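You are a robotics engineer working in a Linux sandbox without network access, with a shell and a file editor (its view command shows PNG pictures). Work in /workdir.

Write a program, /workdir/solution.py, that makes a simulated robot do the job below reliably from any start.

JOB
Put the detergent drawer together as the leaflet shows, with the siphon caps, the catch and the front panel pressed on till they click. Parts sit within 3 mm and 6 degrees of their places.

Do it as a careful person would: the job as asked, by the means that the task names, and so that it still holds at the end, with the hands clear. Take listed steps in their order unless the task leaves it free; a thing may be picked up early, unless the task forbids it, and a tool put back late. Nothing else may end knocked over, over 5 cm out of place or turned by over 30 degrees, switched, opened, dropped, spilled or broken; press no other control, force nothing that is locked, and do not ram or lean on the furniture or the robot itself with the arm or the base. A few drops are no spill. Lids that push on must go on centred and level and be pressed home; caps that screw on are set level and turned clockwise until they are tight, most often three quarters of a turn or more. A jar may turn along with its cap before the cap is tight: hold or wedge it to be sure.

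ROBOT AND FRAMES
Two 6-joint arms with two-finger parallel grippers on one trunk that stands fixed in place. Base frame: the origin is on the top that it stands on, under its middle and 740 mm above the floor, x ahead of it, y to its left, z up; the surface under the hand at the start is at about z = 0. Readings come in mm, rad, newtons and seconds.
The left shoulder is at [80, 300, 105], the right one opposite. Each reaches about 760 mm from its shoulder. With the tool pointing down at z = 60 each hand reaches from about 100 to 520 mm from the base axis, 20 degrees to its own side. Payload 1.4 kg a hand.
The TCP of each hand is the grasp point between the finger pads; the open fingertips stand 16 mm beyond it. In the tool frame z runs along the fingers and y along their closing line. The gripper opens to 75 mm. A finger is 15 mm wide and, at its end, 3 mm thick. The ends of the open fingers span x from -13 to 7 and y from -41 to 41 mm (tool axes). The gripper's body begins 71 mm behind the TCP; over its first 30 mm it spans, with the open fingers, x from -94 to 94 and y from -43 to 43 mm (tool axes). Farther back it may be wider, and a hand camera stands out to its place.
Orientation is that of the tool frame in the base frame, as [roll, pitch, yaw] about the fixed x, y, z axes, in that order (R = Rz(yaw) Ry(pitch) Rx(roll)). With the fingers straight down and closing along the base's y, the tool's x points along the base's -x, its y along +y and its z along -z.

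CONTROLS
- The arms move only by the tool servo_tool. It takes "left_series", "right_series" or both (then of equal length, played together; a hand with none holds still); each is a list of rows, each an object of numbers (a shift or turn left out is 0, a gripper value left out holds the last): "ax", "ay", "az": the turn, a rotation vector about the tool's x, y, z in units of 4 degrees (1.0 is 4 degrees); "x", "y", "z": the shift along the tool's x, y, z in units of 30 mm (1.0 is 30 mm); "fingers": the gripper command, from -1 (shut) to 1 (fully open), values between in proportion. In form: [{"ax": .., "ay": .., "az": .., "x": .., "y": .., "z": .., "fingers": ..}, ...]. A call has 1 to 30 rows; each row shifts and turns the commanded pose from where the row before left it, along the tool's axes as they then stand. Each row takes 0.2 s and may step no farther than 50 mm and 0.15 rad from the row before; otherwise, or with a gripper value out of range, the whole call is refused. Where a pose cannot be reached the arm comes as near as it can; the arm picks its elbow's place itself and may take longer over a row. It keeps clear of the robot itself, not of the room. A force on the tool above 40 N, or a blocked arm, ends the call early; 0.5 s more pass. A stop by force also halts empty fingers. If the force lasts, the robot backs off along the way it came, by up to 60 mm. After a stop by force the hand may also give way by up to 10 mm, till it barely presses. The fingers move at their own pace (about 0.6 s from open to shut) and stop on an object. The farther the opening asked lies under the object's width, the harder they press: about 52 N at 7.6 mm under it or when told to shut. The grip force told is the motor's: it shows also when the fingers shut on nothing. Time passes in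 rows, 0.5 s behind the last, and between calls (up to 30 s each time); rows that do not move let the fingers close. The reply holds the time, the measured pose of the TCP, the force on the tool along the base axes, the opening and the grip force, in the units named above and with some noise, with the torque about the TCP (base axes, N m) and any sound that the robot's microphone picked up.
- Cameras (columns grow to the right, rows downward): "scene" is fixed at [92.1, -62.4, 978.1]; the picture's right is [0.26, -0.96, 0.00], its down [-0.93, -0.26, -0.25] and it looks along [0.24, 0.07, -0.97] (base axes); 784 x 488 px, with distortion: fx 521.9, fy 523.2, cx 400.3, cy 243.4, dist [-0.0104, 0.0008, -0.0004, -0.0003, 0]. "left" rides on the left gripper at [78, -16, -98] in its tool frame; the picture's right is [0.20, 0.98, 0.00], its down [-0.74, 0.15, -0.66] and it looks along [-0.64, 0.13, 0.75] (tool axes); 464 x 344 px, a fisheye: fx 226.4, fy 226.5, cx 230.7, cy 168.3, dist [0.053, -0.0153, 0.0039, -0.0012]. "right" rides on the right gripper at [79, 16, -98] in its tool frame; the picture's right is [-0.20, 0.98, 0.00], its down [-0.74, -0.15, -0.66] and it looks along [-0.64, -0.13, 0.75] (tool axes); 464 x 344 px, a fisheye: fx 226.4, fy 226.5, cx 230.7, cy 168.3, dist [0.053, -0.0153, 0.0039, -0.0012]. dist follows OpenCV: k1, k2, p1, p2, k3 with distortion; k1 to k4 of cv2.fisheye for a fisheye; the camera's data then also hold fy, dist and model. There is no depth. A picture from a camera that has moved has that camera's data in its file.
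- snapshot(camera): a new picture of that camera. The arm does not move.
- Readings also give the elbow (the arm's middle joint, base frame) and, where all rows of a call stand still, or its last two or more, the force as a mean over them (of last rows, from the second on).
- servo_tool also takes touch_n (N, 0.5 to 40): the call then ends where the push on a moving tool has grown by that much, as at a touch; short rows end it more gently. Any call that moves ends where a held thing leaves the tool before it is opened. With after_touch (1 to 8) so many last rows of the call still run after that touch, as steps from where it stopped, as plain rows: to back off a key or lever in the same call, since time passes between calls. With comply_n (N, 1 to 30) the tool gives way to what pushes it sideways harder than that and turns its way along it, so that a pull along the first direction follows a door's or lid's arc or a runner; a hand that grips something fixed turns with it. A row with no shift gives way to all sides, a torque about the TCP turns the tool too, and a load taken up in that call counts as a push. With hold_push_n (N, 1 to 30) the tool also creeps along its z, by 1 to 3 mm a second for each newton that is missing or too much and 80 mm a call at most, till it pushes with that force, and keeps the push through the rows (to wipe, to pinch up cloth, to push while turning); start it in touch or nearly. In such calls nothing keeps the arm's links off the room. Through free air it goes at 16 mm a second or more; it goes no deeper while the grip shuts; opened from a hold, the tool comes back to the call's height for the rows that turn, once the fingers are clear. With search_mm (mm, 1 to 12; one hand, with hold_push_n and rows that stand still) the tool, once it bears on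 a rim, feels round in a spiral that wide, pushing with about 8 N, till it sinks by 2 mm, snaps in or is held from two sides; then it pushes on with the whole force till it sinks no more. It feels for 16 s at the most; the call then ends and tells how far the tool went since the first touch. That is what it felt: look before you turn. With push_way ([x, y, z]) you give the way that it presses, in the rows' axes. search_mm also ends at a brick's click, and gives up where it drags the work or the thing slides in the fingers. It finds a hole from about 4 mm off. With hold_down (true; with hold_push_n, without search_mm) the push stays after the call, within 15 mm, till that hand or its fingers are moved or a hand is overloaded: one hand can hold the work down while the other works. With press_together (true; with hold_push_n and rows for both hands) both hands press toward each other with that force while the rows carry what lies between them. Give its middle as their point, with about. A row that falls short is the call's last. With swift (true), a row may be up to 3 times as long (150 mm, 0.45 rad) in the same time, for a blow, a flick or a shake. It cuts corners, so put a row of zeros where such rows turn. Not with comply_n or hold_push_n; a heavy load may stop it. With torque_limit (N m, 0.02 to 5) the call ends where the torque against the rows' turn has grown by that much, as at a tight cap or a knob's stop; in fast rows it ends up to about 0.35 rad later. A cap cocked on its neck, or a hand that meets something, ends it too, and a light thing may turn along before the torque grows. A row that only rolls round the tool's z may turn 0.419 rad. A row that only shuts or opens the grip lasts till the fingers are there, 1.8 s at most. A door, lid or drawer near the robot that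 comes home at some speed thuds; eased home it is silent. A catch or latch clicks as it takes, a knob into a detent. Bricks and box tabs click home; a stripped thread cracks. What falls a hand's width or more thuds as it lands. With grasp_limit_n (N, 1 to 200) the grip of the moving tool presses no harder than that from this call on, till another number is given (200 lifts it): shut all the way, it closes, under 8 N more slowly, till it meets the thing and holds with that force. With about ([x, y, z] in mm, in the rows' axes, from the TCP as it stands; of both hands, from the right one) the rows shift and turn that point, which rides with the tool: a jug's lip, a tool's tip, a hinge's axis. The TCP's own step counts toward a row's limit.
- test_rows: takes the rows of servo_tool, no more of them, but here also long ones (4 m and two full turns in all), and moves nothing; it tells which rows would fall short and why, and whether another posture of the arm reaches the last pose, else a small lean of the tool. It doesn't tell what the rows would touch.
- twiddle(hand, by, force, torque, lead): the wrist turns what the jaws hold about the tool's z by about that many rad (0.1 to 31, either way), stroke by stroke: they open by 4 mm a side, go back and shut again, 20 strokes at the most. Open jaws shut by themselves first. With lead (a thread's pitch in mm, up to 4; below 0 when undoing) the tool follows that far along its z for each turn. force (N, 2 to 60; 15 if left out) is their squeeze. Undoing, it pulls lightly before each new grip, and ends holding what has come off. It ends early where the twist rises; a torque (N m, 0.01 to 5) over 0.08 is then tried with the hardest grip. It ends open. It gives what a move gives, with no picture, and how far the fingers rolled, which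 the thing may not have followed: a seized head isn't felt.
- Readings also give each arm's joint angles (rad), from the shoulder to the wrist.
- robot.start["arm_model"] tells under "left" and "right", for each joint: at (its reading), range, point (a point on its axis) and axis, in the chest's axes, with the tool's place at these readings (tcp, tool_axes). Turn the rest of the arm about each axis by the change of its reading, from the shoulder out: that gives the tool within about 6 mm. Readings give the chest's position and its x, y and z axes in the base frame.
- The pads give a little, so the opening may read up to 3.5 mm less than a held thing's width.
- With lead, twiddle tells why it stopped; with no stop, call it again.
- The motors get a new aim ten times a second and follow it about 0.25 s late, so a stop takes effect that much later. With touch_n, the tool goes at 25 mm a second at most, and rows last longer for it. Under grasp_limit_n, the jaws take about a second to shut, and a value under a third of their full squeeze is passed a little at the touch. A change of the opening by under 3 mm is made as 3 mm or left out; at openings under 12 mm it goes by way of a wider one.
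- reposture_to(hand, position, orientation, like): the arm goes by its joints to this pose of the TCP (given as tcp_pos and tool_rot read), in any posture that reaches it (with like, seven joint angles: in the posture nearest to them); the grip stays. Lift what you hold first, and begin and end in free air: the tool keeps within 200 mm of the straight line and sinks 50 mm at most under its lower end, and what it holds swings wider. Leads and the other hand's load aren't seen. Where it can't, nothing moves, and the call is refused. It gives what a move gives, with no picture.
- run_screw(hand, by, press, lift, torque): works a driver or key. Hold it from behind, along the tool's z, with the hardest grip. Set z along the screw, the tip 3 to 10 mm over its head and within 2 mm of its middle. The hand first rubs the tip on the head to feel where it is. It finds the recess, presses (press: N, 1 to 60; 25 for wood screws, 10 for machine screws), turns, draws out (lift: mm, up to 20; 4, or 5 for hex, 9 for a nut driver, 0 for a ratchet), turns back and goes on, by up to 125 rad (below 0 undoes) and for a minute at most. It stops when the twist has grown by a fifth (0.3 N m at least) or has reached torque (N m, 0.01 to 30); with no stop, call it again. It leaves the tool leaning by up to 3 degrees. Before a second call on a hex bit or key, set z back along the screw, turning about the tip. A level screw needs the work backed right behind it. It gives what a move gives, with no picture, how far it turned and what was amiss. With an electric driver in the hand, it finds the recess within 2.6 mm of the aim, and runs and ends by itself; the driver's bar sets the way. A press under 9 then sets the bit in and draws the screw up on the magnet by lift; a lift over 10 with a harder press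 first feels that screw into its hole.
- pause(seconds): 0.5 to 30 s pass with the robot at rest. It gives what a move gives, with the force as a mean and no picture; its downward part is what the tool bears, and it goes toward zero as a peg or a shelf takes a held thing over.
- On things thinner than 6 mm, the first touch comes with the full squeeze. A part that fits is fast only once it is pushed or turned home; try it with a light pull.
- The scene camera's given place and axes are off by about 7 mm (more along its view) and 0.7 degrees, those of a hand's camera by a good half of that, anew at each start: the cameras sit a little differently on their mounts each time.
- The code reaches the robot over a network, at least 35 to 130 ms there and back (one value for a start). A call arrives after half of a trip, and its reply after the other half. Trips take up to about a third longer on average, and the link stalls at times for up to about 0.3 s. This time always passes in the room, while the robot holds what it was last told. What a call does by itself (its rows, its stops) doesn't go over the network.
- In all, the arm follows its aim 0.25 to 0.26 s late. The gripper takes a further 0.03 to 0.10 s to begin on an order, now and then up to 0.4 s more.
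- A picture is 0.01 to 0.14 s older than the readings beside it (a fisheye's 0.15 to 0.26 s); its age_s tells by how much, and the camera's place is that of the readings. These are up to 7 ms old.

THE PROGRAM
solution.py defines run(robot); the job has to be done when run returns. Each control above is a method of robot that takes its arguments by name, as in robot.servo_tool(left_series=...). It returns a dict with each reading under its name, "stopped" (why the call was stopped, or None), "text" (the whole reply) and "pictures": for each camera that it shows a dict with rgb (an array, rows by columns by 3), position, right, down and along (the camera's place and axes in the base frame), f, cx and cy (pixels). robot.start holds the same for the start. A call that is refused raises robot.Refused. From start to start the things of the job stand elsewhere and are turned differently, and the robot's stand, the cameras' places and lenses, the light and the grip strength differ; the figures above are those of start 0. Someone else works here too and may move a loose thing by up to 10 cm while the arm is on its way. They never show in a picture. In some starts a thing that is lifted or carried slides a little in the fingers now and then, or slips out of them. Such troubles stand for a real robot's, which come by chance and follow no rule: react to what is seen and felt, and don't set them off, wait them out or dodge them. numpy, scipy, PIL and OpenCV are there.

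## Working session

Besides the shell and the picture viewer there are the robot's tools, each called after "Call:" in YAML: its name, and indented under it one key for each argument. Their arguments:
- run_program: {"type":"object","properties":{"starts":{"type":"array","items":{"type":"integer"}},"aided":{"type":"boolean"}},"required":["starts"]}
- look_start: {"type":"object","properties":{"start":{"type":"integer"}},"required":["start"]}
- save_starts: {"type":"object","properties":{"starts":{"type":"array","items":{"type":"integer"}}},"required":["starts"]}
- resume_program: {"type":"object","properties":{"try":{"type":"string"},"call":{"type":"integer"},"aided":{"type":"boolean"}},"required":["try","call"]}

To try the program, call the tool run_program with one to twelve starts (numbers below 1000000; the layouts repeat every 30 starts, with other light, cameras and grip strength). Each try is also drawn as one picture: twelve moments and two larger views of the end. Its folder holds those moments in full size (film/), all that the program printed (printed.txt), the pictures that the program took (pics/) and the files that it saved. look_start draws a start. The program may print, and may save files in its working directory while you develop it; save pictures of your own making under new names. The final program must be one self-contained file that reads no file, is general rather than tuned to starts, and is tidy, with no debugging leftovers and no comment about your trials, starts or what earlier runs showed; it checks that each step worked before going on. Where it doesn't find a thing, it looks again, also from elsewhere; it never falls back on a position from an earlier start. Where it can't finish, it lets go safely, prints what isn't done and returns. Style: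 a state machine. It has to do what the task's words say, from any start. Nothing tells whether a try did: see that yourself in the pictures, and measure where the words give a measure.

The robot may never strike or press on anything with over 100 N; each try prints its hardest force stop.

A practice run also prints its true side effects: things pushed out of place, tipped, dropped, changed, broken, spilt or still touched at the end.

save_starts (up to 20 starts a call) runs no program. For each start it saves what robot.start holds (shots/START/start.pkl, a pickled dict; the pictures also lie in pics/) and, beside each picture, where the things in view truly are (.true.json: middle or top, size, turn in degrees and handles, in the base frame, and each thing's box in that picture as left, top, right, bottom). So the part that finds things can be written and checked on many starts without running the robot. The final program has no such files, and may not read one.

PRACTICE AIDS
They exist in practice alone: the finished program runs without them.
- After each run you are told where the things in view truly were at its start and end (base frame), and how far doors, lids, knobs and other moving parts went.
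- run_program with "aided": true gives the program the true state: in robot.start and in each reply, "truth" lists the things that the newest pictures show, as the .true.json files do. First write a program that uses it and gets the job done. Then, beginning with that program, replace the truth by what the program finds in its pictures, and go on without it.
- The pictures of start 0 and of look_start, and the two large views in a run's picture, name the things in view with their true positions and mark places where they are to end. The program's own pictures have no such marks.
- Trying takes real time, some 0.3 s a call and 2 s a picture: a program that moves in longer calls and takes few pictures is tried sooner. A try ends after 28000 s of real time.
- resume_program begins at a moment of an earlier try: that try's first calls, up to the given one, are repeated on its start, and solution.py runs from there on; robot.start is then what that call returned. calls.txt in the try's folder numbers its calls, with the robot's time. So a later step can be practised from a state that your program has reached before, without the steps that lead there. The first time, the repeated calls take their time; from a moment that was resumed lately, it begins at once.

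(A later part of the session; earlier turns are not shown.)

```bash
cd /workdir; cat src/f_*.py
```

```text
# ---------------------------------------------------------------- what is where

STATES = 126
DRIFT = 0.005  # rad by which a joint's reading is off, beyond its steady error
LINKS = [Shape([drum(0, 36, length, 36)], 50) for length in (UPPER_ARM, 252, WRIST)]


class Belief:
    """One Kalman filter over the arms' reading errors and the poses of the cameras and the things."""

    def __init__(self):
        self.cov = np.zeros((STATES, STATES))
        self.members, self.used = [], 0

    def join(self, member, count):
        self.members.append(member)
        self.used += count
        return slice(self.used - count, self.used)

    def transform(self, rows, slopes):
        """Replaces some states by sums of all."""
        self.cov[rows] = slopes @ self.cov
        self.cov[:, rows] = self.cov @ slopes.T

    def update(self, slopes, information, pull):
        """Takes in a measurement of slopes @ state, given as its information and information times residual."""
        gain = self.cov @ slopes.T @ np.linalg.inv(np.eye(len(slopes)) + information @ slopes @ self.cov @ slopes.T)
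        step = gain @ pull
        self.cov -= gain @ information @ slopes @ self.cov
        self.cov = (self.cov + self.cov.T) / 2
        for member in self.members:
            member.correct(step[member.rows])


class Frame:
    """An uncertain pose within another frame."""

    def __init__(self, belief, parent, place, cov):
        self.belief, self.rows = belief, belief.join(self, 6)
        self.put(parent, place, cov)

    def put(self, parent, place, cov):
        self.parent, self.pose = parent, place
        self.belief.cov[self.rows] = self.belief.cov[:, self.rows] = 0
        self.loosen(cov)

    def move_to(self, parent):
        """Hands the frame over to another parent, where it is."""
        self.pose, slopes = self.within(parent) if parent else (self.world(), self.motion())
        self.parent = parent
        self.belief.transform(self.rows, slopes)

    def loosen(self, cov):
        self.belief.cov[self.rows, self.rows] += cov

    def correct(self, step):
        self.pose = self.pose @ nudge(step)

    def world(self):
        return self.parent.world() @ self.pose if self.parent else self.pose

    def motion(self):
        """How the frame moves, in its own axes, with the filter's states."""
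        slopes = adjoint(inv(self.pose)) @ self.parent.motion() if self.parent else np.zeros((6, STATES))
        slopes[:, self.rows] += np.eye(6)
        return slopes

    def within(self, other):
        """The pose in another frame, and how that moves with the states."""
        T = inv(other.world()) @ self.world()
        return T, self.motion() - adjoint(inv(T)) @ other.motion()


class Arm(Drive):
    """An arm whose true joint angles are its readings plus a steady and a drifting error."""

    def __init__(self, robot, hand, belief):
        self.belief, self.rows = belief, belief.join(self, 12)
        self.errors, self.q = np.zeros(12), None
        belief.cov[self.rows, self.rows] = np.diag(np.r_[[0.03] * 6, [DRIFT] * 6] ** 2)
        self.tool = Frame(belief, self, np.eye(4), spread(1.5, 0.4))
        self.camera = Frame(belief, self.tool, drawn_mount(hand), spread(4, 0.4))
        super().__init__(robot, hand)

    def take(self, reply):
        before = self.q
        super().take(reply)
        if before is not None:
            kept = np.exp(-np.linalg.norm(self.q - before) / 1.5 - 0.03)
            rows = slice(self.rows.start + 6, self.rows.stop)
            self.errors[6:] *= kept
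            self.belief.cov[rows] *= kept
            self.belief.cov[:, rows] *= kept
            self.belief.cov[rows, rows] += np.eye(6) * DRIFT ** 2 * (1 - kept ** 2)

    def correct(self, step):
        self.errors += step

    def error(self):
        return self.errors[:6] + self.errors[6:]

    def world(self):
        return forward(self.hand, self.q + self.error())

    def motion(self):
        slopes = np.zeros((6, STATES))
        slopes[:, self.rows] = np.tile(jacobian(self.hand, self.q + self.error()), 2)
        return slopes

    def joints_for(self, T):
        """The readings at which the tool truly has these poses."""
        return inverse(self.hand, T @ inv(self.tool.pose)) - self.error()

    def tool_at(self, q):
        return forward(self.hand, q + self.error()) @ self.tool.pose

    def run_up(self, T):
        """Joint steps over which the tool comes down to this pose, each long enough to take up the gears' slack."""
        q = self.joints_for(T)
        for height in (8, 12, 16, 20):
            down = (self.joints_for(shifted(T, -4 * EZ)) - q) * height / 4
            steps = np.where(down < 0, -1, 1) * np.maximum(np.abs(down), RUN_UP)
            if self.tool_at(q - steps)[2, 3] > T[2, 3] + 6:
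                break
        return steps

    def screens(self, margin):
        """The arm's shapes, with their poses and margins, as they hide things from a camera."""
        places = chain(self.hand, self.q + self.error())[1]
        links = [pose(Rotation.align_vectors([unit(b - a)], [EZ])[0].as_matrix(), a) for a, b in zip(places, places[1:])]
        return [(gripper(round(self.width)), self.tool.world(), margin)] + [(s, T, 4) for s, T in zip(LINKS, links)]


class Thing(Frame):
    """A part, or something else on the table. Its parent is what it stands in or is held by."""

    def __init__(self, belief, name, kind):
        super().__init__(belief, None, np.eye(4), 0)
        self.name, self.kind = name, kind
        self.known = self.fitted = self.handled = False
        self.score = self.look = 0

    def middle(self):
        return apply(self.world(), self.kind.shape.middle)

    def lay(self, place, mm, degrees):
        """Takes it to rest on the table at this pose."""
        self.put(None, place, on_table(place, self.kind, mm, degrees))
        self.known = True

    def turn_over(self, S):
        """Describes it anew after a turn that leaves it the same."""
        slopes = np.zeros((6, STATES))
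        slopes[:, self.rows] = adjoint(inv(S))
        self.pose = self.pose @ S
        self.belief.transform(self.rows, slopes)

    def rides_on(self, other):
        return self.parent is other or isinstance(self.parent, Thing) and self.parent.rides_on(other)

    def held(self):
        return self.parent is not None and not isinstance(self.parent, Thing)

    def unsettle(self, mm, degrees):
        """Allows that it has slid: in the fingers, in its seat or on the table."""
        if self.held():
            A = adjoint(inv(self.pose) @ pose(None, PAD))
            self.loosen(A @ spread(mm * np.array([1, 0.1, 1]), degrees * np.array([0.3, 1, 0.3])) @ A.T)
        else:
            self.loosen(spread(mm, degrees) if self.parent else on_table(self.world(), self.kind, mm, degrees, 0))

    def pinch(self, arm, grasp):
        """Takes it into the fingers, which centre it and turn it to their faces."""
        self.move_to(arm.tool)
        point, normal = apply(grasp, PAD), self.pose[:3, :3] @ grasp[:3, 1]
        squared = pose(Rotation.align_vectors([EY], [normal])[0].as_matrix() @ self.pose[:3, :3])
        self.pose = shifted(squared, apply(self.pose, point) * [1, 0, 1] - apply(squared, point))
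        A = adjoint(inv(self.pose) @ pose(None, PAD))
        slopes = np.zeros((6, STATES))
        slopes[:, self.rows] = A @ np.diag([1, 0, 1, 0, 1, 0]) @ np.linalg.inv(A)
        self.belief.transform(self.rows, slopes)
        self.loosen(A @ spread([0.7, 0.4, 0.7], [1, 1.5, 1]) @ A.T)
        self.handled, self.fitted = True, False


def on_table(T, kind, mm, degrees, uneven=1):
    """Covariance of a pose that may slide and turn on the table."""
    A = adjoint(inv(T) @ pose(None, apply(T, kind.shape.middle)))
    return A @ spread([mm, mm, 0.2 * uneven], [0.1 * uneven, 0.1 * uneven, degrees]) @ A.T


def apart(kind, a, b):
    """How far the corners of a thing lie apart at two poses, at its best turn."""
    return min(np.linalg.norm(apply(a @ S, kind.surface) - apply(b, kind.surface), axis=1).max() for S in kind.turns)


def levelled(kind, T, rest):
    """The pose on the table nearest to this one in which a thing rests like that."""
    M = T[:3, :3] @ rest[:3, :3].T
    flat = pose(turn(np.arctan2(M[1, 0] - M[0, 1], M[0, 0] + M[1, 1]) * EZ)) @ rest
    return shifted(flat, (apply(T, kind.shape.middle) - apply(flat, kind.shape.middle)) * [1, 1, 0])


def passing(kind):
    """The share of its edges that a thing has to match."""
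    return 0.45 if kind in (DRAWER, STAND) else 0.5


class World:
    """The things on the table, found and followed in the cameras' pictures."""

    def __init__(self, robot):
        self.robot, self.belief = robot, Belief()
        self.arms = [Arm(robot, hand, self.belief) for hand in HANDS]
        self.overhead = Frame(self.belief, None, View(robot.start["pictures"]["scene"]).told, spread(8, 0.7))
        kinds = {"drawer": DRAWER, "leaflet": LEAFLET, "panel": PANEL, "softener cup": SOFTENER, "bleach cup": BLEACH,
                 "basket": BASKET, "catch": CATCH, "stand": STAND, "gate": GATE, "first cap": CAP, "second cap": CAP}
        self.things = {name: Thing(self.belief, name, kind) for name, kind in kinds.items()}
        self.drawer, self.stand, self.gate = (self.things[name] for name in ("drawer", "stand", "gate"))
        self.gate.put(self.stand, SLOT, spread([3, 1, 0.3], [3, 0.3, 1]))
        self.looks = 0
        for arm in self.arms:
            self.view = View(robot.start["pictures"][arm.hand])
            self.see_fingers(arm)

    def known(self, but=None):
        return [t for t in self.things.values() if t.known and t is not but]

    def other(self, arm):
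        return self.arms[arm is self.arms[0]]

    def load(self, arm):
        """Points on what an arm holds, in the tool's frame."""
        return next((apply(t.pose, t.kind.surface) for t in self.things.values() if t.parent is arm.tool), None)

    def look(self, arm=None, only=None):
        """Takes a picture and brings the belief up to date, on all things or only on the drawer and these."""
        name = arm.hand if arm else "scene"
        self.view = View(self.robot.snapshot(camera=name)["pictures"][name])
        self.camera = arm.camera if arm else self.overhead
        self.looks += 1
        things = [t for t in self.things.values() if t is not self.drawer and (only is None or t in only)]
        eye = self.camera.world()[:3, 3]
        order = sorted(things, key=lambda t: np.linalg.norm(t.middle() - eye) / t.kind.shape.radius * (1 + 9 * (t.kind is LEAFLET)))
        if not (self.drawer.known and self.follow(self.drawer)):
            self.seek(self.drawer)
        missed = [t for t in order if t.known and not self.follow(t)]
        for thing in things:
            lost = not thing.known or thing in missed and not self.follow(thing)
            if lost and not thing.fitted and not thing.held() and self.steady():
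                self.seek(thing)

    def seen(self, thing):
        return thing.known and thing.look == self.looks

    def steady(self):
        """Whether the camera's pose beside the drawer is known well."""
        slopes = self.camera.within(self.drawer)[1][3:]
        return self.drawer.known and np.trace(slopes @ self.belief.cov @ slopes.T) < (2.5 * DEG) ** 2

    def screens(self, thing, place):
        """All that may hide a thing at this pose: shapes, their poses and margins."""
        shapes = [s for arm in self.arms for s in arm.screens(0.3 if thing.parent is arm.tool else 1.5)]
        for other in self.things.values():
            if other.rides_on(thing):
                shapes.append((other.kind.shape, place @ inv(thing.world()) @ other.world(), 0.3))
            elif other.known and other is not thing:
                shapes.append((other.kind.shape, other.world(), 0.3 if thing.rides_on(other) else 0.8))
        return shapes

    def sight(self, thing, T, cov):
        camera = self.camera.world()
        up = (camera @ T)[2, :3] if thing.kind is not LEAFLET else unit([0, -0.88, 0.47])
        screens = [(shape, inv(camera) @ place, margin) for shape, place, margin in self.screens(thing, camera @ T)]
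        return Sighting(self.view, thing.kind.shape, thing.kind.colour, T, cov, up, screens)

    def fuse(self, sighting, frame, camera, shape):
        """Takes a sighting into the filter, allowing for errors that all its edges share."""
        T, slopes = frame.within(camera)
        mm = 0.001 * np.linalg.norm(apply(T, shape.middle))
        A = adjoint(pose(None, shape.middle))
        damping = np.linalg.inv(np.eye(6) + sighting.information @ A @ spread(mm, mm / shape.radius / DEG) @ A.T)
        information = damping @ sighting.information
        pull = damping @ (sighting.pull + sighting.information @ offset(inv(T) @ sighting.pose))
        if shape is CAP.shape:
            information[5] = information[:, 5] = pull[5] = 0
        expected = information + information @ slopes @ self.belief.cov @ slopes.T @ information
        self.surprise = pull @ np.linalg.solve(expected + 1e-6 * np.diag(np.diag(expected)) + 1e-9 * np.eye(6), pull)
        if isinstance(frame, Thing) and self.surprise > 30:
            frame.unsettle(3, 100 / shape.radius)
        self.belief.update(slopes, information, pull)

    def see_fingers(self, arm):
        T, slopes = arm.tool.within(arm.camera)
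        shape = finger_ends(75)
        sighting = Sighting(self.view, shape, DARK, T, slopes @ self.belief.cov @ slopes.T + spread(0.3, 0.01), -EZ)
        if sighting.score > 0.4:
            self.fuse(sighting, arm.tool, arm.camera, shape)

    def follow(self, thing):
        """Fits a thing near where it is thought to be; false if the picture should show it there but doesn't."""
        T, slopes = thing.within(self.camera)
        shape = thing.kind.shape
        distance = np.linalg.norm(apply(T, shape.middle))
        if self.seen(thing) or shape.radius / distance * self.view.focal[0] < 7:
            return True
        cov = slopes @ self.belief.cov @ slopes.T
        if thing is not self.drawer and not thing.held() and not self.steady():
            return True
        sighting = self.sight(thing, T, cov * 1.5 + spread(0.2, 0.2))
        if sighting.length < 40 or sighting.seen < 0.2:
            return True
        if sighting.score < 0.6 and (thing.parent or thing.handled):
            sighting = max(sighting, self.sight(thing, T, cov + spread(3, 5)), key=lambda s: s.score)
        thing.score = sighting.score
        if sighting.score > passing(thing.kind):
            self.fuse(sighting, thing, self.camera, shape)
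            thing.look = self.looks
        return self.seen(thing) or sighting.seen < 0.4

    def uncovered(self, thing):
        """The pixels in which a thing may be sought: not the robot's, the leaflet's, or those of its like."""
        view, camera = self.view, self.camera.world()
        uv = np.stack(np.meshgrid(*[np.arange(1.5, n, 4) for n in view.light.shape[::-1]]), -1)
        rays = view.rays(uv).reshape(-1, 3) @ camera[:3, :3].T
        ends = camera[:3, 3] + rays * (camera[2, 3] / np.maximum(-rays[:, 2], 0.05))[:, None]
        free = np.ones(len(ends), bool)
        covers = [s for arm in self.arms for s in arm.screens(3)]
        covers += [(t.kind.shape.hull, t.world(), 8 if t.kind is LEAFLET else 3) for t in self.known(thing)
                   if (t.kind.colour == thing.kind.colour or t.kind is LEAFLET) and not t.rides_on(thing)]
        for shape, T, margin in covers:
            free &= ~shape.hides(apply(inv(T), camera[:3, 3]), apply(inv(T), ends), margin)
        free = cv2.resize(free.reshape(uv.shape[:2]).astype(np.float32), view.light.shape[::-1]) > 0.5
        if thing.kind.colour in (BROWN, None):
            free &= cv2.dilate(view.share(BLUE), np.ones((3, 3), np.uint8)) < 0.5
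        return (free * view.usable).astype(np.float32)

    def ground(self, uv, height):
        """Where the rays through pixels meet a level."""
        camera = self.camera.world()
        rays = self.view.rays(uv) @ camera[:3, :3].T
        return camera[:3, 3] + rays * ((camera[2, 3] - height) / np.maximum(-rays[..., 2], 0.05))[..., None]

    def seeds(self, kind, share):
        """Places on the table where the picture has much of a colour."""
        if kind is LEAFLET:
            return np.array(grid(range(430, 680, 60), range(-420, 321, 60), [0]), float)
        rows, columns = np.nonzero(cv2.erode((share > 0.5).astype(np.uint8), np.ones((3, 3), np.uint8)))
        places = self.ground(np.c_[columns, rows], kind.shape.middle[2]) * [1, 1, 0]
        front, side = (560, 560) if kind is DRAWER else (680, 760)
        places = places[(places[:, 0] > -20) & (places[:, 0] < front) & (np.abs(places[:, 1]) < side)]
        seeds = []
        while len(places) > 8 and len(seeds) < 12:
            near = np.linalg.norm(places[::len(places) // 100 + 1, None, :2] - places[:, :2], axis=2) < kind.shape.radius * 0.8
            seeds.append(places[near[near.sum(1).argmax()]].mean(0))
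            places = places[np.linalg.norm(places - seeds[-1], axis=1) > kind.shape.radius * 0.8]
        return np.array(seeds)

    def guesses(self, thing, share, free):
        """Poses on the table at which a thing's silhouette suits the picture, the best first, each with its rest."""
        kind, view, back = thing.kind, self.view, inv(self.camera.world())
        found = []
        rests = kind.rests if thing.handled else kind.rests[:2 if kind in (PANEL, CATCH, CAP) else 1]
        for seed, rest in itertools.product(self.seeds(kind, share * free), rests):
            upright = abs(rest[2, 2]) > 0.9
            period = 15 if kind is CAP and upright else 180 if upright and len(kind.turns) > 1 else 360
            for yaw in (-97, -90, -83) if kind is LEAFLET else range(0, period, 15):
                T = pose(about(EZ, yaw), seed) @ rest
                middle = apply(T, kind.shape.middle)
                local = apply(back, middle)
                size = kind.shape.radius / np.linalg.norm(local) * view.focal[0]
                if 7 < size < 260 and local[2] > 0.3 * np.linalg.norm(local):
                    score, shift = contrast(view, kind, back @ T, share, free, int(min(size * 0.6, 14 if kind is LEAFLET else 40)))
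                    if score > 0.3:
                        found.append((score, shifted(T, self.ground(view.project(local) + shift, middle[2]) - middle), rest))
        best = []
        for score, T, rest in sorted(found, key=lambda f: -f[0])[:60]:
            same = (other_rest is rest and apart(kind, T, other) < 0.6 * kind.shape.radius for _, other, other_rest in best)
            if len(best) < 8 and (not best or score > 0.7 * best[0][0]) and not any(same):
                best.append((score, T, rest))
        return best

    def seek(self, thing):
        """Looks for a thing anywhere in the picture."""
        kind, camera = thing.kind, self.camera
        if thing.parent is self.stand and not thing.handled:
            thing.known = self.stand.known
            return thing.known and self.follow(thing)
        if kind is CAP and not (self.gate.known or self.gate.handled):
            return
        share, free = self.view.share(kind.colour), self.uncovered(thing)
        results = []
        for score, T, rest in self.guesses(thing, share, free):
            guess = inv(camera.world()) @ T
            slopes = adjoint(inv(guess)) @ camera.motion()
            loose = on_table(T, kind, 20, 4) if kind is LEAFLET else on_table(T, kind, 2 + 0.05 * kind.shape.radius, 6)
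            sighting = self.sight(thing, guess, loose + slopes @ self.belief.cov @ slopes.T * (0.05 if self.steady() else 0.5))
            score = contrast(self.view, kind, sighting.pose, share, free, 0)[0]
            if sighting.score > passing(kind) and sighting.seen > 0.5 and score > (0.3 if kind in (DRAWER, LEAFLET) else 0.55):
                results.append((sighting.score + score, rest, sighting))
                if kind is DRAWER and sighting.score > 0.7:
                    break
        if results:
            _, rest, sighting = max(results, key=lambda r: r[0])
            thing.lay(levelled(kind, camera.world() @ sighting.pose, rest), 60, 20)
            self.fuse(sighting, thing, camera, kind.shape)
            thing.score, thing.look = sighting.score, self.looks
        elif thing.known and kind not in (DRAWER, LEAFLET):
            thing.known = contrast(self.view, kind, thing.within(camera)[0], share, free, 3)[0] > 0.25
```

```bash
cd /workdir; cat src/g_*.py
```

```text
# ---------------------------------------------------------------- planning

TALLEST = 72.0
FIXTURES = Shape([drum(0, 58, 40, 58), drum(0, 32, 900, 32)]
                 + [s for y in (-300, 300) for s in (box(10, 110, y - 50, y + 50, 0, 140), box(20, 100, y - 105, y + 105, 0, 12))], 500)
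AROUND_LEAFLET = Shape([Solid([(x, y, z) for x in (-222, 222) for y, z in ((-8, 0), (136, 272), (150, 272), (200, 0))])], 500)
ANY_LEAFLET = Shape([Solid([(x, y, z) for y in (-560, 520) for x, z in ((440, 0), (580, 270), (820, 270), (820, 0))])], 500)


class Room:
    """Height map of all that stands on the table, and the place that the other arm takes."""

    CORNER, SIZE = np.array([-260, -920]), np.array([1200, 1840])

    def __init__(self, world, without=None):
        self.world, self.maps = world, {}
        self.heights = np.zeros(self.SIZE, np.uint16)
        shapes = [(FIXTURES, np.eye(4))] + [(ANY_LEAFLET, np.eye(4))] * (not world.things["leaflet"].known)
        shapes += [(AROUND_LEAFLET if t.kind is LEAFLET else t.kind.shape, t.world()) for t in world.known(without) if not t.held()]
        for shape, T in shapes:
            for solid in shape.solids:
                self.add(solid, T)

    def add(self, solid, T):
        corners = apply(T, solid.corners)[:, :2] - self.CORNER
        low, high = (np.clip(c, 0, self.SIZE).astype(int) for c in (corners.min(0) - 1, corners.max(0) + 2))
        x, y = (np.arange(low[k], high[k], dtype=np.float32) + self.CORNER[k] + 0.5 for k in range(2))
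        top, bottom = np.full((len(x), len(y)), 999, np.float32), np.full((len(x), len(y)), -99, np.float32)
        for a, b, c, d in (solid.planes @ inv(T)).astype(np.float32):
            level = (0.3 - d - a * x[:, None] - b * y) / (c if abs(c) > 1e-4 else 1e-4)
            top, bottom = (np.minimum(top, level), bottom) if c > -1e-4 else (top, np.maximum(bottom, level))
        patch = self.heights[low[0]:high[0], low[1]:high[1]]
        patch[:] = np.maximum(patch, np.where(top > bottom, top, 0).clip(0, 999))

    def gap(self, points, radius, floor=0):
        """For each set of points, its least height above all that is within the radius."""
        cell = 1 if radius < 8 else 4
        if radius not in self.maps:
            heights = self.heights if cell == 1 else cv2.dilate(self.heights, np.ones((4, 4), np.uint8), anchor=(0, 0))[::4, ::4]
            size = 2 * (radius // cell) + 1
            self.maps[radius] = cv2.dilate(heights, cv2.getStructuringElement(cv2.MORPH_ELLIPSE, (size, size)))
        index = np.clip((points[..., :2] - self.CORNER) // cell, 0, self.SIZE // cell - 1).astype(int)
        return (points[..., 2] - np.maximum(self.maps[radius][index[..., 0], index[..., 1]], floor)).min(-1)

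    def near_gap(self, arm, q, width, load=None):
        """Above zero where postures leave the few mm that slow and watched moves need."""
        T = arm.tool_at(q)
        gaps = [self.gap(apply_each(T, tip_points(width)), 2) - 1.8, self.gap(apply_each(T, body_points(arm.hand, width)), 8) - 6,
                self.gap(arm_balls(arm.hand, q + arm.error())[..., 3:, :], 48) - BALL - 4]
        return np.min(gaps + ([] if load is None else [self.gap(apply_each(T, load), 2) - 1]), axis=0)

    def far_gap(self, arm, q, width, load=None):
        """Above zero where postures leave room for brisk moves, even if loose things have been shifted."""
        points = np.vstack([tip_points(width)[::4], body_points(arm.hand, width)] + ([] if load is None else [load]))
        return np.minimum(self.gap(apply_each(arm.tool_at(q), points), 20, TALLEST) - 14,
                          self.gap(arm_balls(arm.hand, q + arm.error())[..., 3:, :], 60, TALLEST) - BALL - 14)

    def clear_of_robot(self, arm, q, margin=40):
        """Whether postures keep the hand off its own arm, and the arm off the other one."""
        hand, balls = self.cloud(arm, q)
        clear = np.linalg.norm(hand[:, ::3, None] - balls[:, None, :9], axis=-1).min((1, 2)) > BALL + 12
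        clear &= ((chain(arm.hand, q)[1][3] - foot(arm.hand)) * rolls(2, -SIDE[arm.hand] * q[:, 0])[..., 0]).sum(1) > 50
        other = self.world.other(arm)
        for points, radius in zip(self.cloud(other, other.q[None]), (5, BALL)):
            tree = cKDTree(points[0])
            clear &= np.minimum(tree.query(hand[:, ::3])[0].min(1), tree.query(balls)[0].min(1) - BALL) > radius + margin
        return clear

    def cloud(self, arm, q):
        points = [tip_points(OPEN)[::12], body_points(arm.hand, OPEN)] + [p for p in [self.world.load(arm)] if p is not None]
        return apply_each(arm.tool_at(q), np.vstack(points)), arm_balls(arm.hand, q + arm.error())


@functools.lru_cache(None)
def grasps(kind):
    """The ways to grip a kind of thing: tool poses in its frame, widths, and what speaks against each."""
    pad = np.array([(x, 0, z) for x, z in grid(np.arange(-19.5, 6, 1.5), np.arange(-7.25, 16, 1.5)) if x > -19 + 0.85 * z])
    found = []
    for axis, width, points, handicap in kind.pinches:
        closing = np.eye(3)[axis]
        hand = np.vstack([tip_points(round(width + 2)), body_points("left", round(width + 2)), body_points("right", 0)[-30:]])
        for point, side, angle in grid(points, (1, -1) if len(kind.turns) == 1 else (1,), range(0, 360, 15)):
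            along = about(closing, angle) @ -EZ
            R = np.array([np.cross(side * closing, along), side * closing, along]).T
            G = pose(R, point - R @ PAD)
            touched = [pad[kind.shape.distance(apply(G, pad + s * (width / 2 - 1.2) * EY)) < 0] for s in (-1, 1)]
            area = min(len(t) for t in touched) * 1.5 ** 2
            if area > 25 and kind.shape.distance(apply(G, hand)).min() > 0.5:
                aside = np.linalg.norm((apply(G, np.vstack(touched).mean(0)) - kind.shape.middle)[:2] * (1 - closing[:2]))
                found.append((G, round(width), handicap + 80 / min(area, 250) + 0.05 * min(aside, 40)))
    return tuple(np.array(column) for column in zip(*found))


class Station:
    """A place where an arm takes or leaves a thing, coming straight down by the stroke."""

    def __init__(self, arm, grasp, width, cost, place, stroke):
        self.arm, self.grasp, self.width, self.place, self.stroke, self.cost = arm, grasp, width, place, stroke, cost


def station_costs(room, arm, tools, widths, strokes):
    """What speaks against each tool pose as the lower end of a stroke; endless if it can't be done."""
    cost = np.full(len(tools), np.inf)
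    i = np.flatnonzero(tools[:, 2, 2] < -0.15)
    low = arm.joints_for(tools[i])
    high = arm.joints_for(tools[i] + np.multiply.outer(strokes[i], pose(None, EZ) - np.eye(4)))
    slack = np.minimum(leeway(low), leeway(high))
    reached = (slack > 0.04) & (np.abs(high - low).max(1) < 1)
    i, low, slack = i[reached], low[reached], slack[reached]
    for width in np.unique(widths[i]):
        k = np.flatnonzero(widths[i] == width)
        k = k[room.near_gap(arm, low[k], width + 8) > 0]
        T = tools[i[k]]
        tips = [room.gap(apply_each(T, tip_points(w)), r) for w, r in ((width + 8, 2), (min(width + 14, OPEN), 4))]
        body = room.gap(apply_each(T, body_points(arm.hand, width + 8)), 16)
        view = T[:, 2, :3] @ arm.camera.pose[:3, 2]
        cost[i[k]] = (2 * (1 + T[:, 2, 2]) + (1 + view) + 25 * np.maximum(0.25 - slack[k], 0) ** 2 * 2 + 2 * np.maximum(0.9 - low[k, 2], 0)
                      + 0.3 * np.clip(4.5 - tips[0], 0, 3) + 0.1 * np.clip(3 - tips[1], 0, 5) + 0.08 * np.clip(16 - body, 0, 10))
    return cost


def over_turns(room, arm, kind, places, chosen, stroke=None):
    """For places and chosen grasps: the least cost among the thing's turns, the pose that has it, and the strokes."""
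    poses, widths, _ = (column[chosen] for column in grasps(kind))
    turned = np.asarray(places)[:, None] @ np.array(kind.turns)
    tools = turned[:, None] @ poses[None, :, None]
    top = apply_each(turned[:, 0], kind.shape.hull.corners)[..., 2].max(-1)[:, None, None]
    lowest = apply_each(tools, FINGER_END[:2])[..., 2].min(-1)
    lowest = np.minimum(lowest - top, room.gap(apply_each(tools, tip_points(30)[::16]), 12))
    strokes = np.maximum(9 - lowest, 20) if stroke is None else np.full(tools.shape[:3], stroke)
    widths = np.broadcast_to(widths[:, None], tools.shape[:3])
    costs = station_costs(room, arm, tools.reshape(-1, 4, 4), widths.ravel(), strokes.ravel()).reshape(tools.shape[:3])
    best = costs.argmin(2)
    return costs.min(2), turned[np.arange(len(turned))[:, None], best], np.take_along_axis(strokes, best[..., None], 2)[..., 0]


def off_the_table(kind, rest):
    """Zero for the grasps that leave the gripper above the table when a thing rests like this, else endless."""
    poses, widths, _ = grasps(kind)
    tools = (rest @ np.array(kind.turns))[None] @ poses[:, None]
    lowest = np.minimum(apply_each(tools, tip_points(8))[..., 2].min(-1) - 2, apply_each(tools, body_points("left", 8))[..., 2].min(-1) - 6)
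    return np.where(((lowest > 0) & (tools[..., 2, 2] < -0.3)).any(1), 0, np.inf)


def best_of_each_way(costs, poses):
    """The cheapest grasp of each direction."""
    order = np.argsort(costs)[:np.isfinite(costs).sum()]
    return order[np.unique(poses[order, :3, :3].round(2).reshape(-1, 9) + 0.0, axis=0, return_index=True)[1]]


def free_places(room, thing, rest, home, rng):
    """Some poses in which a thing can be set down well apart from all others, with the detours to them."""
    kind = thing.kind
    period = 360 // len(kind.turns) if rest[2, 2] > 0.9 else 360
    turned = np.array([pose(about(EZ, yaw)) @ rest for yaw in range(0, period, 15)])
    places = np.vstack([pose(None, (x, y, 0)) @ turned for x, y in grid(range(180, 461, 40), range(-520, 521, 40))])
    places = places[room.gap(apply_each(places, kind.surface), 32) > -0.5]
    detours = sum(np.linalg.norm(places[:, :2, 3] - end[:2], axis=1) for end in (thing.middle(), home[:3, 3]))
    near = np.argsort(detours + 800 * rng.random(len(places)))[:40 if period == 15 else 200]
    return places[near], detours[near]


def plan_move(world, thing, home, stroke, rng, doubt):
    """A station to take a thing at, one to leave it at, and whether that is its home or a place for a new grip.

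    Doubt shakes the costs, so that another try goes another way.
    """
    kind, around, without = thing.kind, Room(world), Room(world, thing)
    poses, widths, flaws = grasps(kind)
    everyone = np.arange(len(poses))
    flaws = flaws + doubt * rng.random(len(flaws))
    takes = [over_turns(around, arm, kind, [thing.world()], everyone, stroke if thing.parent else None) for arm in world.arms]
    fits = [over_turns(without, arm, kind, [home], everyone, stroke) for arm in world.arms]
    take, fit = (np.array([result[0][0] for result in results]) for results in (takes, fits))
    onward, stop = 1.5 * (fit + flaws), np.full(take.shape, -1)
    if (take + onward).min() > 7 and kind is not GATE:
        now = max(kind.rests, key=lambda rest: abs(rest[2, :3] @ thing.world()[2, :3]))
        rests = [kind.rests[0]] + [now] * (now is not kind.rests[0])
        places, detours = (np.concatenate(c) for c in zip(*[free_places(without, thing, rest, home, rng) for rest in rests]))
        bare = [off_the_table(kind, rest) for rest in rests]
        roles = [*take, *(take + bare[0]), *(fit + bare[0]), bare[0] + bare[-1]]
        chosen = np.unique(np.concatenate([best_of_each_way(role + flaws, poses) for role in roles]))
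        leaves = [over_turns(without, arm, kind, places, chosen) for arm in world.arms]
        between = np.array([result[0] for result in leaves])
        for _ in range(2):
            from_place = (between + onward[:, None, chosen]).min((0, 2)) + 2 + detours / 1000
            via = between + flaws[chosen] + from_place[:, None]
            stop[:, chosen] = np.where(via.min(1) < onward[:, chosen], via.argmin(1), stop[:, chosen])
            onward[:, chosen] = np.minimum(via.min(1), onward[:, chosen])
    a, k = np.unravel_index((take + onward).argmin(), take.shape)
    if not np.isfinite(take[a, k] + onward[a, k]):
        return None
    last = stop[a, k] < 0
    ends = [(takes[a], (0, k)), (fits[a], (0, k)) if last else (leaves[a], (stop[a, k], np.searchsorted(chosen, k)))]
    return [Station(world.arms[a], poses[k], widths[k], *(column[i] for column in result)) for result, i in ends] + [last]


def raised(q, angle):
    return q - angle * np.eye(6)[1]


def ladder(room, arm, T, width):
    """Postures that lead up from a tool pose, straight as far as the arm can, until there is room for brisk moves."""
    steps, straight = [arm.joints_for(T)], True
    for height in (4, *range(12, 150, 12)):
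        q = arm.joints_for(shifted(T, height * EZ))
        straight = straight and leeway(q) > 0.04
        steps.append(q if straight else raised(steps[-1], 0.03))
        if room.far_gap(arm, steps[-1], width, room.world.load(arm)) > 0:
            break
    return steps


def route(room, arm, goal, width, rng):
    """Joint angles that lead from the arm's posture to the goal, or None."""
    load, start = room.world.load(arm), arm.q
    ends = arm.tool_at(np.array([start, goal]))[:, :3, 3]
    allowed = min(room.near_gap(arm, np.array([start, goal]), width, load).min() - 1, 0)

    def free(a, b):
        q = np.linspace(a, b, int(np.abs(b - a) @ [25, 25, 20, 14, 10, 7]) + 3)[1:]
        close = np.linalg.norm(arm.tool_at(q)[:, None, :2, 3] - ends[:, :2], axis=2).min(1) < 35
        gaps = np.where(close, room.near_gap(arm, q, width, load) - allowed, room.far_gap(arm, q, width, load))
        return (gaps > 0).all() and room.clear_of_robot(arm, q, 40 * (not close.all())).all()

    lifts = [[raised(end, a) for a in (0, 0.1, 0.2, 0.35, 0.55) if leeway(raised(end, a)) > 0.02] for end in (start, goal)]
    ups, downs = ([q for q in lifted if free(end, q)] or [end] for lifted, end in zip(lifts, (start, goal)))
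    for a, b in sorted(grid(ups, downs), key=lambda pair: -pair[0][1] - pair[1][1]):
        if free(a, b):
            return [a, b, goal]
    a, b = ups[-1], downs[-1]
    for i in range(60):
        share = rng.uniform(0.2, 1, 6) * [0, 1, 1, 1, 1, 0.5]
        first, second = (np.clip(q + share * (PARKED - q) + rng.normal(size=6) * i / 200, LOWEST + 0.1, HIGHEST - 0.1) for q in (a, b))
        if free(a, first) and free(first, second) and free(second, b):
            return [a, first, second, b, goal]
    return None


def viewpoints(room, arm, points, distances, rng, judge):
    """Postures from which an arm's camera sees these points, the best first; judge rates the ways of looking."""
    count, target = 5000, points.mean(0)
    rays = unit(rng.normal(size=(count, 3)))
    rays[:, 2] = -np.abs(rays[:, 2])
    distance = rng.uniform(*distances, count)
    across = unit(np.cross(rays, rng.normal(size=(count, 3))))
    aside = Rotation.from_euler("xy", np.c_[rng.uniform(-26, -16, count), rng.uniform(-22, 22, count)], degrees=True)
    cameras = np.tile(np.eye(4), (count, 1, 1))
    cameras[:, :3, :3] = np.stack([across, np.cross(rays, across), rays], -1) @ aside.as_matrix()
    cameras[:, :3, 3] = target - rays * distance[:, None]
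    q = arm.joints_for(cameras @ inv(arm.camera.pose))
    costs = judge(rays) + distance / 200 + 0.1 * np.abs(q - arm.q).max(1)
    i = np.flatnonzero(leeway(q) > 0.15)
    i = i[room.far_gap(arm, q[i], OPEN) > 0]
    i = i[np.argsort(costs[i])][:150]
    i = i[room.clear_of_robot(arm, q[i], 70)][:30]
    screens = room.world.other(arm).screens(3) + [(t.kind.shape, t.world(), -0.3) for t in room.world.known()]
    for k in i:
        hidden = np.any([shape.hides(apply(inv(T), cameras[k, :3, 3]), apply(inv(T), points), margin)
                         for shape, T, margin in screens], axis=0)
        costs[k] += 5 * hidden.mean()
    return [(costs[k], q[k]) for k in i[np.argsort(costs[i])][:4]]
```

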